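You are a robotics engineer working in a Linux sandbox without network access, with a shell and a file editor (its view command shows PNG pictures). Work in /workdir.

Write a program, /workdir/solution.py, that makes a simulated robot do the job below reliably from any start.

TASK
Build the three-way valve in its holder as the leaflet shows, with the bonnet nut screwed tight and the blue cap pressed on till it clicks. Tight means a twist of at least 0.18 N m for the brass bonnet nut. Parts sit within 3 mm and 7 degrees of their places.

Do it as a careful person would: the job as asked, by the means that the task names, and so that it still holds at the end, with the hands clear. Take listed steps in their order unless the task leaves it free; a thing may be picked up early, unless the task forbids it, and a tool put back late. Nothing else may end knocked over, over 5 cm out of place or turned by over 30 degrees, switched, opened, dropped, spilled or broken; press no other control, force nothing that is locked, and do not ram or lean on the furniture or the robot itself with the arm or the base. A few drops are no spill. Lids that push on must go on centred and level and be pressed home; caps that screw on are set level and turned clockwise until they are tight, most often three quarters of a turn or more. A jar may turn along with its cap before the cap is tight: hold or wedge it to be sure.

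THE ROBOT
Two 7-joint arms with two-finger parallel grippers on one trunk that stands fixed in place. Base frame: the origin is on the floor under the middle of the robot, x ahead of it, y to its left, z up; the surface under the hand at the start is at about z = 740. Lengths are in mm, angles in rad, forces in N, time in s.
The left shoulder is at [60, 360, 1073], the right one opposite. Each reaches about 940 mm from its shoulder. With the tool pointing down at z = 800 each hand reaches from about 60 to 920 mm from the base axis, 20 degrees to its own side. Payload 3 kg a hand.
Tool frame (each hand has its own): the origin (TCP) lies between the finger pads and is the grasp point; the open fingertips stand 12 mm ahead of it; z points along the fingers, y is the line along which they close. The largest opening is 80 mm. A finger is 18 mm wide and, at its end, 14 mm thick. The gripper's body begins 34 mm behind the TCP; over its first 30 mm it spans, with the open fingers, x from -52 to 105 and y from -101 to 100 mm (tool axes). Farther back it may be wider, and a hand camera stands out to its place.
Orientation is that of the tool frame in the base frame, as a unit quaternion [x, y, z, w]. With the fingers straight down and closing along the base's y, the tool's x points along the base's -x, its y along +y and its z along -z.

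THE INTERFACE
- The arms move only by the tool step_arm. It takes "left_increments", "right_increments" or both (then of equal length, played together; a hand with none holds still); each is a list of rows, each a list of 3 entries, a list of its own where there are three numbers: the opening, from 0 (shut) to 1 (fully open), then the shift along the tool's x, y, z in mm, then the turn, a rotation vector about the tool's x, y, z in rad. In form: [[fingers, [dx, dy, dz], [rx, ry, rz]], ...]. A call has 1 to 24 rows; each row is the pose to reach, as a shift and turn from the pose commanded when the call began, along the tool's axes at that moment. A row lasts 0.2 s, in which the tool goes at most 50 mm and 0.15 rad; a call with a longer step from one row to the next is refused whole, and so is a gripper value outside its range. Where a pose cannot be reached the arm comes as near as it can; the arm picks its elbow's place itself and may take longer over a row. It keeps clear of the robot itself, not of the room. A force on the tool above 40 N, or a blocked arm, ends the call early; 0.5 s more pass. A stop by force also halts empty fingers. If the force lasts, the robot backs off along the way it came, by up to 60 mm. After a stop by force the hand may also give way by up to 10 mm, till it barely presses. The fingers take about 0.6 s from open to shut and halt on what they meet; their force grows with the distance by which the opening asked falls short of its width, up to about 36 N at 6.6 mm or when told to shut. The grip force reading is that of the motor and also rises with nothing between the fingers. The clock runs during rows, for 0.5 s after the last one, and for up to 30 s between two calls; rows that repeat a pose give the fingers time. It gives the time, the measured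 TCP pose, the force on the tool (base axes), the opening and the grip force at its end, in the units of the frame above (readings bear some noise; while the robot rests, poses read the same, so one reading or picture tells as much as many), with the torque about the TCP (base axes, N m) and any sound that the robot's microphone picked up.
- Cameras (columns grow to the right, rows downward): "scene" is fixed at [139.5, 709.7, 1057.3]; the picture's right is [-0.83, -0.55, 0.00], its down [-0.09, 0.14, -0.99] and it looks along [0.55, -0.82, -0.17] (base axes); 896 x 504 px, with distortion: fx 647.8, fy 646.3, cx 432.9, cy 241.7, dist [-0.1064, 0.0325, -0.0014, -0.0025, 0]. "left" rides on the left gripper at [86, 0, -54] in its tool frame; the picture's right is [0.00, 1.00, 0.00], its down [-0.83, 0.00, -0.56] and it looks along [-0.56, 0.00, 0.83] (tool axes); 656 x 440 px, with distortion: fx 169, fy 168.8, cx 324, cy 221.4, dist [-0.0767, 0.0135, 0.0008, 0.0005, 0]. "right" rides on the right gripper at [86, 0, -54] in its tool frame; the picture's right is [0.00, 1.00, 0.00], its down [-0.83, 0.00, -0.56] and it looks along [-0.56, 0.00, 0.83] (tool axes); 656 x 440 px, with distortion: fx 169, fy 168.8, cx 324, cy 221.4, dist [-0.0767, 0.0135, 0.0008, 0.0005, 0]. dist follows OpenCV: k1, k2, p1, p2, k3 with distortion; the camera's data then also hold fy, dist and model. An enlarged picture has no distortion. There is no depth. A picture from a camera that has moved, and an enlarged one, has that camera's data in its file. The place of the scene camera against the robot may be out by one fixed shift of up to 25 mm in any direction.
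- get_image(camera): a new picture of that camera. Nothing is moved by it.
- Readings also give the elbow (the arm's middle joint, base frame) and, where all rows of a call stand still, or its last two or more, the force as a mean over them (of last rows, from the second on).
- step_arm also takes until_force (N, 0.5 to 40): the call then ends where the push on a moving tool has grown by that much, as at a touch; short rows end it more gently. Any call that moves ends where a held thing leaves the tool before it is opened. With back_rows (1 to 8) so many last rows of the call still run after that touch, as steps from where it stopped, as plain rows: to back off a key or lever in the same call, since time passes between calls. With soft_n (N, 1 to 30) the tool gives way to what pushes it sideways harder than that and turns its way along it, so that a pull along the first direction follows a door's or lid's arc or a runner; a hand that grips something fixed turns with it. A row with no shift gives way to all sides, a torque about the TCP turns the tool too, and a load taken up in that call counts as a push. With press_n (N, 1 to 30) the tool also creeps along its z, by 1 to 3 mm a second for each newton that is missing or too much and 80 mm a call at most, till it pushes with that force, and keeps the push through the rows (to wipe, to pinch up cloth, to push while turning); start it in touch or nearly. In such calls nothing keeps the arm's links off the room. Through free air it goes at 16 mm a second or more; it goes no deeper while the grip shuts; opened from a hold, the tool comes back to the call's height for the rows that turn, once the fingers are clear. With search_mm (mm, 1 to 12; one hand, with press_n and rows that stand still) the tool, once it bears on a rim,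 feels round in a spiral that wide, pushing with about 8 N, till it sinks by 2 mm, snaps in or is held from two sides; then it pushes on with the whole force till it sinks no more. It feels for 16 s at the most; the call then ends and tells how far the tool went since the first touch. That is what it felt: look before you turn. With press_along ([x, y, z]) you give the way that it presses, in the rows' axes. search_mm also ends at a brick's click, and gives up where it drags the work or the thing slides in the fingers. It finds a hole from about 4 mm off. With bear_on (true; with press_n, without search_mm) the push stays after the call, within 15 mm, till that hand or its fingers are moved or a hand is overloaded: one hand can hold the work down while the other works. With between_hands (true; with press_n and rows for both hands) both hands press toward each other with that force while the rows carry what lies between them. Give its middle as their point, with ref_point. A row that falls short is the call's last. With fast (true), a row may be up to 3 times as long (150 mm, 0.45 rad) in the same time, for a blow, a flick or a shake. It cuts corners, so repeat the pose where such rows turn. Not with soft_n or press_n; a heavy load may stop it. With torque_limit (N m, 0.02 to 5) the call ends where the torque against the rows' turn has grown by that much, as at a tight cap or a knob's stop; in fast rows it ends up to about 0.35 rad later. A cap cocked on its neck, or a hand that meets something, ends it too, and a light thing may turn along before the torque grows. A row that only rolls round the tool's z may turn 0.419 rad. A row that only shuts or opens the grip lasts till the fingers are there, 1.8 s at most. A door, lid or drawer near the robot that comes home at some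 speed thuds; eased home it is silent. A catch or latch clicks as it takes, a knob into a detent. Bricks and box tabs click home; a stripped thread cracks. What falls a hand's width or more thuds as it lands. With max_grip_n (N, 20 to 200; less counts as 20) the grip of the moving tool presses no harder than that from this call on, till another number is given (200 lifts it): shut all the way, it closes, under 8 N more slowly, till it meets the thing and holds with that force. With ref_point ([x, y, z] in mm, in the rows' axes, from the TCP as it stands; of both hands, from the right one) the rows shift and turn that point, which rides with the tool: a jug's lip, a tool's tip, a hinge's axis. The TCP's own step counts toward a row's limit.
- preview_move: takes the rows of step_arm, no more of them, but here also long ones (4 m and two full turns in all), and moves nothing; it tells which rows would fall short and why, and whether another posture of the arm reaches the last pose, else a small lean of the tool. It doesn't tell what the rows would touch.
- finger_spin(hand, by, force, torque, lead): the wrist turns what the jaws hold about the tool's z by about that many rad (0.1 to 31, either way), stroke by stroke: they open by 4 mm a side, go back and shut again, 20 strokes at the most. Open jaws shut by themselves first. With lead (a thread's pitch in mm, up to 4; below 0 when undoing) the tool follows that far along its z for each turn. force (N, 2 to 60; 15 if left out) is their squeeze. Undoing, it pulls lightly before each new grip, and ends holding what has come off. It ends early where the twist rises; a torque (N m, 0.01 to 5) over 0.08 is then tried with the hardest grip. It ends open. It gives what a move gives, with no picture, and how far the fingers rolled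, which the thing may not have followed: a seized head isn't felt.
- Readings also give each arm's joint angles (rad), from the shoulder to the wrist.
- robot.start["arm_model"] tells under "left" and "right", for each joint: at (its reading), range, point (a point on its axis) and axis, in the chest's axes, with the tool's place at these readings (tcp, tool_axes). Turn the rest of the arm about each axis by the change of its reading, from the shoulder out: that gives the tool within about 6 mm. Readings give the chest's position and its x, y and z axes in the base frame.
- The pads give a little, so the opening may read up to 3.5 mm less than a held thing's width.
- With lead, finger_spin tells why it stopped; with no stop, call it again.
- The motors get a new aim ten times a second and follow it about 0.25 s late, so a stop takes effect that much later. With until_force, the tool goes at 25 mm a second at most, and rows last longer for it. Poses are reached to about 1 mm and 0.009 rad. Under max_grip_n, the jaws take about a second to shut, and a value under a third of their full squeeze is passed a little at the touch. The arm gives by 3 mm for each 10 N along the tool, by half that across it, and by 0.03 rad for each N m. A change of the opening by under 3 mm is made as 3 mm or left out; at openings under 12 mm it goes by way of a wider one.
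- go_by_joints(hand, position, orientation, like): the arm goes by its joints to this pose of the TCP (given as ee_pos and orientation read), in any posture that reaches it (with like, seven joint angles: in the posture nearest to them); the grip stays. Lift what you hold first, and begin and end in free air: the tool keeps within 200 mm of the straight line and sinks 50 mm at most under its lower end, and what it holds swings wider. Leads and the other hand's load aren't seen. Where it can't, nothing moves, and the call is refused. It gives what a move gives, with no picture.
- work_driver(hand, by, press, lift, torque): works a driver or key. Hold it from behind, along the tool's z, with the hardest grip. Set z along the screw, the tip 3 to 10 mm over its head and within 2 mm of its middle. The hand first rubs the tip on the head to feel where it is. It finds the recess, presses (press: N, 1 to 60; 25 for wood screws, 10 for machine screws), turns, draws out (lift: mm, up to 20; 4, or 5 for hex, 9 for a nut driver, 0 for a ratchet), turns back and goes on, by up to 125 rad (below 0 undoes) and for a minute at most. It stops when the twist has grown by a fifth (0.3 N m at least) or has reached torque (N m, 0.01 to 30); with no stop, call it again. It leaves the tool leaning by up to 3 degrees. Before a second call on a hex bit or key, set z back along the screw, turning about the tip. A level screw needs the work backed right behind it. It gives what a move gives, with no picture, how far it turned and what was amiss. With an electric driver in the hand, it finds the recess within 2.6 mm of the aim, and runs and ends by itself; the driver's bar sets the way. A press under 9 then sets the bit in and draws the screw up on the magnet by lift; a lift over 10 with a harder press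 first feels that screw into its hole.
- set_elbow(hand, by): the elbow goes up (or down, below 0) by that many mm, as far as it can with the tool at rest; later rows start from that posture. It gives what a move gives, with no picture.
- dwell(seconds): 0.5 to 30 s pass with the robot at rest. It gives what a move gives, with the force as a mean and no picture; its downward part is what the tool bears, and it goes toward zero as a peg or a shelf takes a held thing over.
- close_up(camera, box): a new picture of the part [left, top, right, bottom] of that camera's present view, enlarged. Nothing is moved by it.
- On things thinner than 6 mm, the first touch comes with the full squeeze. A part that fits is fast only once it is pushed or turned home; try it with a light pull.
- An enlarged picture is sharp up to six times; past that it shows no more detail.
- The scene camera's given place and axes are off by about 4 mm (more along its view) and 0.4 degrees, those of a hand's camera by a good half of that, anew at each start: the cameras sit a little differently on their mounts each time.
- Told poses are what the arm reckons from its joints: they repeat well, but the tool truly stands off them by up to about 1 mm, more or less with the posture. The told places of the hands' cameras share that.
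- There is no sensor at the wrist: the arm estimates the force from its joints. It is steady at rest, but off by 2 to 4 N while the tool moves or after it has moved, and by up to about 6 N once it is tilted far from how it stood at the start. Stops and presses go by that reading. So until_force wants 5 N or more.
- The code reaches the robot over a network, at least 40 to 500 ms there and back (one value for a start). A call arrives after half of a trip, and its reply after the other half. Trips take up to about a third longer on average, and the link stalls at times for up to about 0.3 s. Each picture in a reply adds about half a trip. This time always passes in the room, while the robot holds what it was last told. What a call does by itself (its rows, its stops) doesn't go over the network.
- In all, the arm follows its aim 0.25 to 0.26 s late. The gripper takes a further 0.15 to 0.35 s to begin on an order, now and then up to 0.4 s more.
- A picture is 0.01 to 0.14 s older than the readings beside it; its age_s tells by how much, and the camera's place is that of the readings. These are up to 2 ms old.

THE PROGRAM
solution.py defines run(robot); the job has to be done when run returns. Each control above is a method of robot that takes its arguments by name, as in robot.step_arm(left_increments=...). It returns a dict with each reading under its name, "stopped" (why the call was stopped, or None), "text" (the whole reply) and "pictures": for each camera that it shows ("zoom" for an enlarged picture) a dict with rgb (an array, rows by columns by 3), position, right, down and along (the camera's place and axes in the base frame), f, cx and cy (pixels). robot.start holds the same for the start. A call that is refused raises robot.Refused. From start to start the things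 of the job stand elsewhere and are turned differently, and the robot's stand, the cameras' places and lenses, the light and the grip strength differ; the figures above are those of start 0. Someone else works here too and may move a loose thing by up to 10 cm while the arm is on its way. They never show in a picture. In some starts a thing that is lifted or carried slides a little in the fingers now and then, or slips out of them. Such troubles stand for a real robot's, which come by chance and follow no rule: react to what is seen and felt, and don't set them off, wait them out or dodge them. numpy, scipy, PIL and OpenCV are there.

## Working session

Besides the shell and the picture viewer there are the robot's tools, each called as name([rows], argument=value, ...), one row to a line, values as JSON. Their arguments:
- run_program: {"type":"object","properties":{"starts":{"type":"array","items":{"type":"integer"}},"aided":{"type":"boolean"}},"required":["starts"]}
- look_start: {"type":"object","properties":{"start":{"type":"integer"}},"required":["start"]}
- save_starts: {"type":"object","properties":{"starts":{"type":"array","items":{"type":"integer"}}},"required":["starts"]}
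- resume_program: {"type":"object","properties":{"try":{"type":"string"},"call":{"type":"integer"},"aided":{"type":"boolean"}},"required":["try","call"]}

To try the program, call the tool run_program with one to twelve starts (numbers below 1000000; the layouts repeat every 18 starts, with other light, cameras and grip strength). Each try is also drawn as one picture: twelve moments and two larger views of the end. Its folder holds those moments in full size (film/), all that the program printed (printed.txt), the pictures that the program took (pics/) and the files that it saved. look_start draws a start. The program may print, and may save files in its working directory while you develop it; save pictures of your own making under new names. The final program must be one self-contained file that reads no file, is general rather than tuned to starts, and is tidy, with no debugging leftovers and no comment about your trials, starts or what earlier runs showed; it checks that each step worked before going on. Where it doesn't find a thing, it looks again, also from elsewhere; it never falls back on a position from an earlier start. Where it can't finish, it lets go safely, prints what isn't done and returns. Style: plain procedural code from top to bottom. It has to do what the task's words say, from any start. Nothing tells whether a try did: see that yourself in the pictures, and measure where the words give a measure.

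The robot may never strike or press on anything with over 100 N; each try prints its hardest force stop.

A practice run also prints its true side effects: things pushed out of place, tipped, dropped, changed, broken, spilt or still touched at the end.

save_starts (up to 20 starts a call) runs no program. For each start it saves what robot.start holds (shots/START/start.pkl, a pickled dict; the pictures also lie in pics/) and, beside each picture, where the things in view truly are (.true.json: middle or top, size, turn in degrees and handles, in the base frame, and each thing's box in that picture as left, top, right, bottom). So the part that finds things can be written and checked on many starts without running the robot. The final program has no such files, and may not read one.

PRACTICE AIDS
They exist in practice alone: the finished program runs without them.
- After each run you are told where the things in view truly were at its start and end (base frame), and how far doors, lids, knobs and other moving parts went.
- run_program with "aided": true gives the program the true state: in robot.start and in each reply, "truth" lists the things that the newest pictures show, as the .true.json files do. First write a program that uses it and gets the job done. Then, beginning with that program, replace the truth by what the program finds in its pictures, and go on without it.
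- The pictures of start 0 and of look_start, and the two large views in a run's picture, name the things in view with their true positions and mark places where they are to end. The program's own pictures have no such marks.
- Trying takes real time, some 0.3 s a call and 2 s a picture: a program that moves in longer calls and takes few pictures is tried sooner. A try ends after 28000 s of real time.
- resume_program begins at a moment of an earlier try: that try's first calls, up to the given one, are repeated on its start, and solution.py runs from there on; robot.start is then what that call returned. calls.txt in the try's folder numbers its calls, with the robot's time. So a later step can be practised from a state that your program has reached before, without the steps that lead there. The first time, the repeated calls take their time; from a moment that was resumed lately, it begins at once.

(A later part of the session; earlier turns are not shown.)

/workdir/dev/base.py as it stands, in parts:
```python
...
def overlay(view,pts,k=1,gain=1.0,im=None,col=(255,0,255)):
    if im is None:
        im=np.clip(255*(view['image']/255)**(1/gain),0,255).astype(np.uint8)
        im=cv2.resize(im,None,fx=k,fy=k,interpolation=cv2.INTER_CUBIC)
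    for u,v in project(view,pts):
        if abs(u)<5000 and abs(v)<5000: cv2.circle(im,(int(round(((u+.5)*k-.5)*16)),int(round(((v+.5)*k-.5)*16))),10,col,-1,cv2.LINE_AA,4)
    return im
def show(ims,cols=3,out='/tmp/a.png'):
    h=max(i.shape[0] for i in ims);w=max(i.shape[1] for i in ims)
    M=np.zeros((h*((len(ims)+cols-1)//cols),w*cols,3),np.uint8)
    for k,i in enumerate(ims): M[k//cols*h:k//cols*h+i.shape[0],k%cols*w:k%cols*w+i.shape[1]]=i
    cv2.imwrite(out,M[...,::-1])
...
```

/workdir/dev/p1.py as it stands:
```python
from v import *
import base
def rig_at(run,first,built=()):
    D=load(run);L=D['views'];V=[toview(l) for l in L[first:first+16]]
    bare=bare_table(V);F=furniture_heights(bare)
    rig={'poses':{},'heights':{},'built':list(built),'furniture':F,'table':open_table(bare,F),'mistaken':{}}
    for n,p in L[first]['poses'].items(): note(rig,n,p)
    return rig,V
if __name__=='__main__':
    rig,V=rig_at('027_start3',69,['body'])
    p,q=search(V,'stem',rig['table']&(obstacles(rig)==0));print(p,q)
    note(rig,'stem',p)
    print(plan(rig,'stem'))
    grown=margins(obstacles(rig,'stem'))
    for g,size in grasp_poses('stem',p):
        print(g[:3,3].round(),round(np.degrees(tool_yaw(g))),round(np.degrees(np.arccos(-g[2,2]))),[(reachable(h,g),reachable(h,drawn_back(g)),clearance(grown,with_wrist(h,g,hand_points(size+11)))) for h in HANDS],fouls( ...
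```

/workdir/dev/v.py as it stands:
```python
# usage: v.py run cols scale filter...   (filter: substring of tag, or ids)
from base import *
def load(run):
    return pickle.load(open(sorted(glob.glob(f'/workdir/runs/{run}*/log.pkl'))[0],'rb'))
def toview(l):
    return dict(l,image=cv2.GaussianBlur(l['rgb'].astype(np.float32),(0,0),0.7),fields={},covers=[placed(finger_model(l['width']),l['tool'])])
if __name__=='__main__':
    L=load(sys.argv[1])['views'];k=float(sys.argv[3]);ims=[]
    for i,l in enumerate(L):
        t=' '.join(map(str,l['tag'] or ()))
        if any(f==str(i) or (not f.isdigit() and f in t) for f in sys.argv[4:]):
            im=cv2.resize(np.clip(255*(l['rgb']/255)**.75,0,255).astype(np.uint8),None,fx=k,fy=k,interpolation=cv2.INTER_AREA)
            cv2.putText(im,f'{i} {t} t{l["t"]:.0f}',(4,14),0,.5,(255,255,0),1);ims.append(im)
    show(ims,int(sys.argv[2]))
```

run_program(starts=[0,2,5,7,10,12,13,17], aided=true)

```text
start 0: the program ran to its end; ended at 243 s after 109 calls; force stops 0; side effects: none; picture: runs/032_start0/film.png
truly, at the start (base frame, mm): green-marked valve body middle [534.0, 86.0, 765.0], turned 141.0 degrees; steel valve stem middle [804.0, 126.0, 778.0], turned -88.0 degrees; white packing ring middle [766.0, 170.0, 744.0], turned 7.0 degrees; black steel gland middle [775.0, -259.0, 746.0], turned -145.0 degrees; yellow dust ring middle [680.0, 48.0, 744.0], turned -59.0 degrees; red wing handle middle [896.0, -324.0, 748.0], turned 165.0 degrees; brass bonnet nut middle [778.0, -149.0, 751.0], turned 55.0 degrees; blue stem cap middle [641.0, -229.0, 746.0], turned 50.0 degrees; plug stand middle [700.0, 200.0, 747.0], turned -90.0 degrees
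truly, at the end (base frame, mm): green-marked valve body middle [637.0, -80.0, 795.0], turned -90.0 degrees; steel valve stem middle [804.0, 126.0, 778.0], turned -88.0 degrees; white packing ring middle [766.0, 170.0, 744.0], turned 7.0 degrees; black steel gland middle [775.0, -259.0, 746.0], turned -145.0 degrees; yellow dust ring middle [680.0, 48.0, 744.0], turned -59.0 degrees; red wing handle middle [818.0, -370.0, 748.0], turned 170.0 degrees; brass bonnet nut middle [778.0, -149.0, 751.0], turned 55.0 degrees; blue stem cap middle [641.0, -229.0, 746.0], turned 50.0 degrees
                                                                                                                                                                                                                                                                                                                                                                                                                                                                                                                                                                                                                                                                                                                                                                                                                                                                                                                                                                                                                                                                                                                                                                                                                                                                                                                                                                                                                                                                                                                                                                                                                                                                                                                                                                                                                                                                               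                                                                                                                                                                                                                                                                                                                                                                                                                                                                                                                                                                                                                                                                                                                   =

start 2: the program ran to its end; ended at 544 s after 264 calls; force stops 0; side effects: none; picture: runs/032_start2/film.png
truly, at the start (base frame, mm): green-marked valve body middle [447.0, 78.0, 765.0], turned -9.0 degrees; steel valve stem middle [656.0, 248.0, 778.0], turned -96.0 degrees; white packing ring middle [713.0, 95.0, 744.0], turned 50.0 degrees; black steel gland middle [744.0, 238.0, 746.0], turned 11.0 degrees; yellow dust ring middle [642.0, -104.0, 744.0], turned -165.0 degrees; red wing handle middle [521.0, -218.0, 748.0], turned -68.0 degrees; brass bonnet nut middle [329.0, -198.0, 751.0], turned -16.0 degrees; blue stem cap middle [405.0, -384.0, 746.0], turned -117.0 degrees; plug stand middle [600.0, 200.0, 747.0], turned -90.0 degrees
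truly, at the end (base frame, mm): green-marked valve body middle [538.0, -81.0, 795.0], turned -90.0 degrees; steel valve stem middle [550.0, -81.0, 825.0], turned -90.0 degrees; white packing ring middle [591.0, -140.0, 756.0], turned 46.0 degrees; black steel gland middle [699.0, -8.0, 746.0], turned 76.0 degrees; yellow dust ring middle [646.0, -105.0, 744.0], turned -160.0 degrees; red wing handle middle [618.0, -117.0, 748.0], turned 107.0 degrees; brass bonnet nut middle [648.0, -104.0, 759.0], turned -145.0 degrees; blue stem cap middle [608.0, -126.0, 758.0], turned -26.0 degrees; plug stand middle [600.0, 200.0, 747.0], turned -90.0 degrees
                                                                                                                                                                                                                                                                                                                                                                                                                                                                                                                                                                                                                                                                                                                                                                                                                                                                                                                                                                                                                                                                                                                                                                                                                                                                                                                                                                                                                                                                                                                                                                                                                                                                                                                                                                                                            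                                                                                                                                                                                                                                                                                                                                                                                                                                                                                                                                                                                                                                                                                                                                                                                      =

start 5: the program ran to its end; ended at 622 s after 270 calls; force stops 0; side effects: none; picture: runs/032_start5/film.png
truly, at the start (base frame, mm): green-marked valve body middle [796.0, 10.0, 765.0], turned 34.0 degrees; steel valve stem middle [680.0, 226.0, 778.0], turned 135.0 degrees; white packing ring middle [657.0, -13.0, 744.0], turned 141.0 degrees; black steel gland middle [533.0, -116.0, 746.0], turned -24.0 degrees; yellow dust ring middle [722.0, -268.0, 744.0], turned 97.0 degrees; red wing handle middle [623.0, -299.0, 748.0], turned 73.0 degrees; brass bonnet nut middle [749.0, -135.0, 751.0], turned -179.0 degrees; blue stem cap middle [596.0, -473.0, 746.0], turned -102.0 degrees; plug stand middle [700.0, 150.0, 747.0], turned -90.0 degrees
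truly, at the end (base frame, mm): green-marked valve body middle [638.0, -130.0, 795.0], turned -91.0 degrees; steel valve stem middle [650.0, -130.0, 824.0], turned -91.0 degrees; yellow dust ring middle [537.0, -92.0, 744.0], turned 72.0 degrees; red wing handle middle [873.0, -85.0, 751.0], turned 22.0 degrees; brass bonnet nut middle [650.0, -130.0, 823.0], turned 149.0 degrees; blue stem cap middle [782.0, -103.0, 746.0], turned -152.0 degrees
                                                                                                                                                                                                                                                                                                                                                                                                                                                                                                                                                                                                                                                                                                                                                                                                                                                                                                                                                                                                                                                                                                                                                                                                                                                                                                                                                                                                                                                                                                                                                                                                                                                                                                                                                                                                                                                                                                                                                                                                                         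                                                                                                                                                                                                                                                                                                                                                                                                                                                                                                                                                                         =

start 7: the program ran to its end; ended at 676 s after 273 calls; force stops 0; side effects: none; picture: runs/032_start7/film.png
truly, at the start (base frame, mm): green-marked valve body middle [734.0, 22.0, 765.0], turned -56.0 degrees; steel valve stem middle [652.0, 269.0, 778.0], turned -172.0 degrees; white packing ring middle [723.0, 251.0, 744.0], turned -74.0 degrees; black steel gland middle [554.0, 186.0, 746.0], turned 164.0 degrees; yellow dust ring middle [523.0, -40.0, 744.0], turned -149.0 degrees; red wing handle middle [796.0, -114.0, 748.0], turned -47.0 degrees; brass bonnet nut middle [486.0, 77.0, 751.0], turned -39.0 degrees; blue stem cap middle [687.0, -78.0, 746.0], turned 168.0 degrees; plug stand middle [650.0, 350.0, 747.0], turned -90.0 degrees
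truly, at the end (base frame, mm): green-marked valve body middle [588.0, 69.0, 795.0], turned -91.0 degrees; steel valve stem middle [600.0, 69.0, 824.0], turned -91.0 degrees; yellow dust ring middle [590.0, 1.0, 756.0], turned -149.0 degrees; red wing handle middle [383.0, -19.0, 751.0], turned -57.0 degrees; brass bonnet nut middle [600.0, 69.0, 823.0], turned -56.0 degrees; blue stem cap middle [574.0, 130.0, 758.0], turned -122.0 degrees; plug stand middle [650.0, 350.0, 747.0], turned -90.0 degrees
                                                                                                                                                                                                                                                                                                                                                                                                                                                                                                                                                                                                                                                                                                                                                                                                                                                                                                                                                                                                                                                                                                                                                                                                                                                                                                                                                                                                                                                                                                                                                                                                                                                                                                                                                                                                                                                                                                                                                                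                                                                                                                                                                                                                                                                                                                                                                                                                                                                                                                                                                                                                                  =

start 10: the program ran to its end; ended at 782 s after 324 calls; force stops 0; side effects: none; picture: runs/032_start10/film.png
truly, at the start (base frame, mm): green-marked valve body middle [647.0, 150.0, 765.0], turned 138.0 degrees; steel valve stem middle [513.0, 141.0, 778.0], turned -40.0 degrees; white packing ring middle [523.0, -106.0, 744.0], turned 32.0 degrees; black steel gland middle [521.0, 244.0, 746.0], turned -53.0 degrees; yellow dust ring middle [651.0, -297.0, 744.0], turned 51.0 degrees; red wing handle middle [412.0, -161.0, 748.0], turned 93.0 degrees; brass bonnet nut middle [674.0, -135.0, 751.0], turned 1.0 degrees; blue stem cap middle [597.0, -328.0, 746.0], turned 63.0 degrees; plug stand middle [600.0, 300.0, 747.0], turned -90.0 degrees; leaflet middle [902.0, 60.0, 873.0], turned -100.0 degrees
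truly, at the end (base frame, mm): green-marked valve body middle [538.0, 20.0, 795.0], turned -91.0 degrees; steel valve stem middle [550.0, 19.0, 824.0], turned -92.0 degrees; yellow dust ring middle [661.0, -117.0, 744.0], turned -151.0 degrees; red wing handle middle [617.0, -8.0, 751.0], turned 90.0 degrees; brass bonnet nut middle [550.0, 19.0, 823.0], turned -25.0 degrees; blue stem cap middle [644.0, 42.0, 746.0], turned 6.0 degrees; plug stand middle [600.0, 300.0, 747.0], turned -90.0 degrees
                                                                                                                                                                                                                                                                                                                                                                                                                                                                                                                                                                                                                                                                                                                                                                                                                                                                                                                                                                                                                                                                                                                                                                                                                                                                                                                                                                                                                                                                                                                                                                                                                                                                                                                                                                                                                                                                                                                                                                   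                                                                                                                                                                                                                                                                                                                                                                                                                                                                                                                                                                                                                               =

start 12: the program ran to its end; ended at 572 s after 266 calls; force stops 0; side effects: pv gland on the floor; picture: runs/032_start12/film.png
truly, at the start (base frame, mm): green-marked valve body middle [705.0, 232.0, 765.0], turned 136.0 degrees; steel valve stem middle [527.0, 188.0, 778.0], turned 166.0 degrees; white packing ring middle [642.0, -9.0, 744.0], turned -137.0 degrees; black steel gland middle [499.0, 119.0, 746.0], turned 139.0 degrees; yellow dust ring middle [606.0, -127.0, 744.0], turned -180.0 degrees; red wing handle middle [580.0, -223.0, 748.0], turned -68.0 degrees; brass bonnet nut middle [361.0, -98.0, 751.0], turned -177.0 degrees; blue stem cap middle [720.0, 103.0, 746.0], turned 96.0 degrees; plug stand middle [600.0, 300.0, 747.0], turned -90.0 degrees; leaflet middle [886.0, 34.0, 873.0], turned -96.0 degrees
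truly, at the end (base frame, mm): 
                                                                                                                                                                                                                                                                                                                                                                                                                                                                                                                                                                                                                                                                                                                                                                                                                                                                                                                                                                                                                                                                                                                                                                                                                                                                                                                                                                                                                                                                                                                                                                                                                                                                                                                                                                                                                                                                                                                                                                                                                                                                                                                                                                                                                                                                                                                                                                                                                                                           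                                                                                                                                       =

start 13: the program crashed; ended at 320 s after 151 calls; force stops 0; side effects: pv gland on the floor; picture: runs/032_start13/film.png
truly, at the start (base frame, mm): green-marked valve body middle [746.0, 132.0, 765.0], turned 37.0 degrees; steel valve stem middle [477.0, 121.0, 778.0], turned -48.0 degrees; white packing ring middle [444.0, -52.0, 744.0], turned -101.0 degrees; black steel gland middle [478.0, 326.0, 746.0], turned 116.0 degrees; yellow dust ring middle [625.0, -297.0, 744.0], turned 126.0 degrees; red wing handle middle [465.0, -150.0, 748.0], turned 166.0 degrees; brass bonnet nut middle [749.0, 19.0, 751.0], turned 7.0 degrees; blue stem cap middle [743.0, -61.0, 746.0], turned 126.0 degrees; plug stand middle [650.0, 250.0, 747.0], turned -90.0 degrees
truly, at the end (base frame, mm): green-marked valve body middle [588.0, -31.0, 795.0], turned -90.0 degrees; steel valve stem middle [600.0, -31.0, 825.0], turned -89.0 degrees; white packing ring middle [664.0, -60.0, 750.0], turned -91.0 degrees; yellow dust ring middle [625.0, -297.0, 744.0], turned 126.0 degrees; red wing handle middle [465.0, -150.0, 748.0], turned 166.0 degrees; brass bonnet nut middle [749.0, 19.0, 751.0], turned 7.0 degrees; blue stem cap middle [743.0, -61.0, 746.0], turned 126.0 degrees; plug stand middle [650.0, 250.0, 747.0], turned -90.0 degrees; leaflet middle [963.0, 5.0, 873.0], turned -91.0 degrees
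                                                                                                                                                                                                                                                                                                                                                                                                                                                                                                                                                                                                                                                                                                                                                                                                                                                                                                                                                                                                                                                                      =
Traceback (most recent call last):
  File "solution.py", line 1686, in run
    plain_run(robot)
    ~~~~~~~~~^^^^^^^
  File "solution.py", line 1657, in run
    failure = build(rig)
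  File "solution.py", line 1739, in build
    persist(rig, toss, name, 1)
    ~~~~~~~^^^^^^^^^^^^^^^^^^^^
  File "solution.py", line 1613, in persist
    if step(rig, subject):
       ~~~~^^^^^^^^^^^^^^
  File "solution.py", line 1725, in toss
    if name not in ('body', 'stem'): note(rig, name, upright(c[0], c[1], t['foot_top_z'][0]))
                                     ~~~~^^^^^^^^^^^^^^^^^^^^^^^^^^^^^^^^^^^^^^^^^^^^^^^^^^^^
  File "solution.py", line 849, in note
    rig["poses"][name], rig["heights"][name] = pose, heights_of(name, pose)
                                                     ~~~~~~~~~~^^^^^^^^^^^^
  File "solution.py", line 836, in heights_of
    heights[near] = (filled * (levels + 1)).max(1)
                    ~~~~~~~~~~~~~~~~~~~~~~~~~~~^^^
ValueError: zero-size array to reduction operation maximum which has no identity

start 17: the program ran to its end; ended at 149 s after 66 calls; force stops 0; side effects: none; picture: runs/032_start17/film.png
truly, at the start (base frame, mm): green-marked valve body middle [736.0, -192.0, 765.0], turned 180.0 degrees; steel valve stem middle [750.0, -32.0, 778.0], turned 6.0 degrees; white packing ring middle [642.0, 165.0, 744.0], turned -142.0 degrees; black steel gland middle [633.0, 270.0, 746.0], turned 26.0 degrees; yellow dust ring middle [816.0, -137.0, 744.0], turned -37.0 degrees; red wing handle middle [837.0, -332.0, 748.0], turned 61.0 degrees; brass bonnet nut middle [697.0, 131.0, 751.0], turned 136.0 degrees; blue stem cap middle [696.0, -303.0, 746.0], turned -154.0 degrees; plug stand middle [700.0, 200.0, 747.0], turned -90.0 degrees; leaflet middle [968.0, 5.0, 873.0], turned -90.0 degrees
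truly, at the end (base frame, mm): green-marked valve body middle [554.0, -55.0, 758.0], turned -85.0 degrees; steel valve stem middle [750.0, -32.0, 778.0], turned 6.0 degrees; white packing ring middle [642.0, 165.0, 744.0], turned -142.0 degrees; black steel gland middle [633.0, 270.0, 746.0], turned 26.0 degrees; yellow dust ring middle [816.0, -137.0, 744.0], turned -37.0 degrees; red wing handle middle [837.0, -332.0, 748.0], turned 61.0 degrees; brass bonnet nut middle [697.0, 131.0, 751.0], turned 136.0 degrees; blue stem cap middle [696.0, -303.0, 746.0], turned -154.0 degrees
                                                                                                                                                                                                                                                                                                                                                                                                                                                                                                                                                                                                                                                                                                                                                                                                                                                                                                                                                                                                                                                                                                                                                                                                                                                                                                                                                                                                                                                                                                                                                                                                                                                                                                                                                                                                                                                                              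                                                                                                                                                                                                                                                                                                                                                                                                                                                                                                                                                                                                                                                                                                                    =
```

```bash
cd /workdir; for d in runs/032*; do echo == $d; grep -E "NOTE|Mishap|SLIP" $d/printed.txt | cut -c1-170; done
```

```text
== runs/032_start0
NOTE built 0
NOTE body from [35. 12. 42.] lands [ 201. -114.   24.] tilt 0 foot 0.0 views 29 33
NOTE body from [-14.  10.  42.] lands [ -0. -13.  54.] tilt 0 foot 30.0 views 36 40
== runs/032_start10
NOTE built 5
NOTE dust from [ 34. -34.  58.] lands [ 183. -243.    5.] tilt 0 foot 0.0 views 69 73
NOTE dust from [ -6. -33.  58.] lands [-166. -120.    5.] tilt 0 foot 0.0 views 76 80
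NOTE dust from [37. 25. 58.] lands [135. 111.   5.] tilt 0 foot 0.0 views 83 87
NOTE handle from [30. 62. 50.] lands [26. 67. 12.] tilt 90 foot 0.0 views 90 94
NOTE cap from [-37.  62.  37.] lands [-24.  94.   7.] tilt 180 foot 0.0 views 97 101
== runs/032_start12
NOTE built 2
NOTE packing from [  9. -65.  81.] lands [  8. -64.   5.] tilt 0 foot 0.0 views 46 50
Mishap: the packing can't be seen or got at where it was thought to be.
NOTE gland from [-15.  -4.  73.] lands [-133. -295. -733.] tilt 0 foot -740.0 views 53 57
Mishap: the gland can't be seen or got at where it was thought to be.
NOTE nut from [-26.  20.  79.] lands [-73. 222.  12.] tilt 180 foot 0.0 views 62 66
NOTE dust from [ 17. -42.  57.] lands [ 582. -226.   13.] tilt 90 foot -4.0 views 69 73
NOTE handle from [ 47. -16.  49.] lands [191. -83.  12.] tilt 90 foot -7.0 views 76 80
NOTE cap unseen
== runs/032_start13
NOTE built 2
NOTE packing from [29. 35. 82.] lands [29. 65. 11.] tilt 90 foot -3.0 views 45 49
NOTE gland from [-50.  -5.  74.] lands [-2936.  3020.  -726.] tilt 90 foot -742.0 views 52 56
== runs/032_start17
NOTE built 0
NOTE body from [-11. -50.  43.] lands [-26. -96.  19.] tilt 122 foot -34.0 views 25 29
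== runs/032_start2
NOTE built 2
NOTE packing from [51. 40. 81.] lands [53. 40. 17.] tilt 0 foot 12.0 views 45 49
NOTE gland from [-26.  53.  74.] lands [-23. 247.   7.] tilt 0 foot 0.0 views 52 56
  SLIP gland after 1.5 s moved [ 0. -0. 28.]
Mishap: the gland has slipped out of the hand.
NOTE nut from [23. 54. 80.] lands [25. 96. 20.] tilt 180 foot 8.0 views 66 70
Mishap: the dust can't be seen or got at where it was thought to be.
NOTE handle from [32. 35. 50.] lands [37. 68.  9.] tilt 0 foot 0.0 views 75 79
Mishap: the handle can't be seen or got at where it was thought to be.
NOTE cap from [44. 59. 37.] lands [46. 58. 19.] tilt 0 foot 12.0 views 82 86
== runs/032_start5
NOTE built 5
NOTE dust from [-13. -18.  57.] lands [ -37. -113.    4.] tilt 180 foot 0.0 views 73 77
NOTE handle from [-18.  21.  49.] lands [-44. 223.  11.] tilt 90 foot 0.0 views 80 84
NOTE cap from [-30.  54.  36.] lands [-26. 132.   6.] tilt 180 foot 0.0 views 87 91
== runs/032_start7
NOTE built 5
NOTE dust from [67. -8. 57.] lands [69. -9. 17.] tilt 0 foot 12.0 views 70 74
NOTE handle from [-27. -49.  49.] lands [  89. -216.   12.] tilt 90 foot 0.0 views 77 81
NOTE cap from [-61. -26.  37.] lands [-60. -26.  19.] tilt 0 foot 12.0 views 84 88
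```

```bash
cd /workdir/dev; cat > w1.py <<'E'
from p1 import *
ims=[]
for a in sys.argv[1:]:
    s,i=a.split(':');L=load(s)['views'];i=int(i)
    for l in L[i:i+4]:
        v=toview(l);ims.append(overlay(v,[l['truth']['centre']],0.7,1.2))
show(ims,4)
E
python3 w1.py 032_start2:45 032_start2:75 032_start12:46 032_start13:45 032_start7:84
```

```text
(no output)
```

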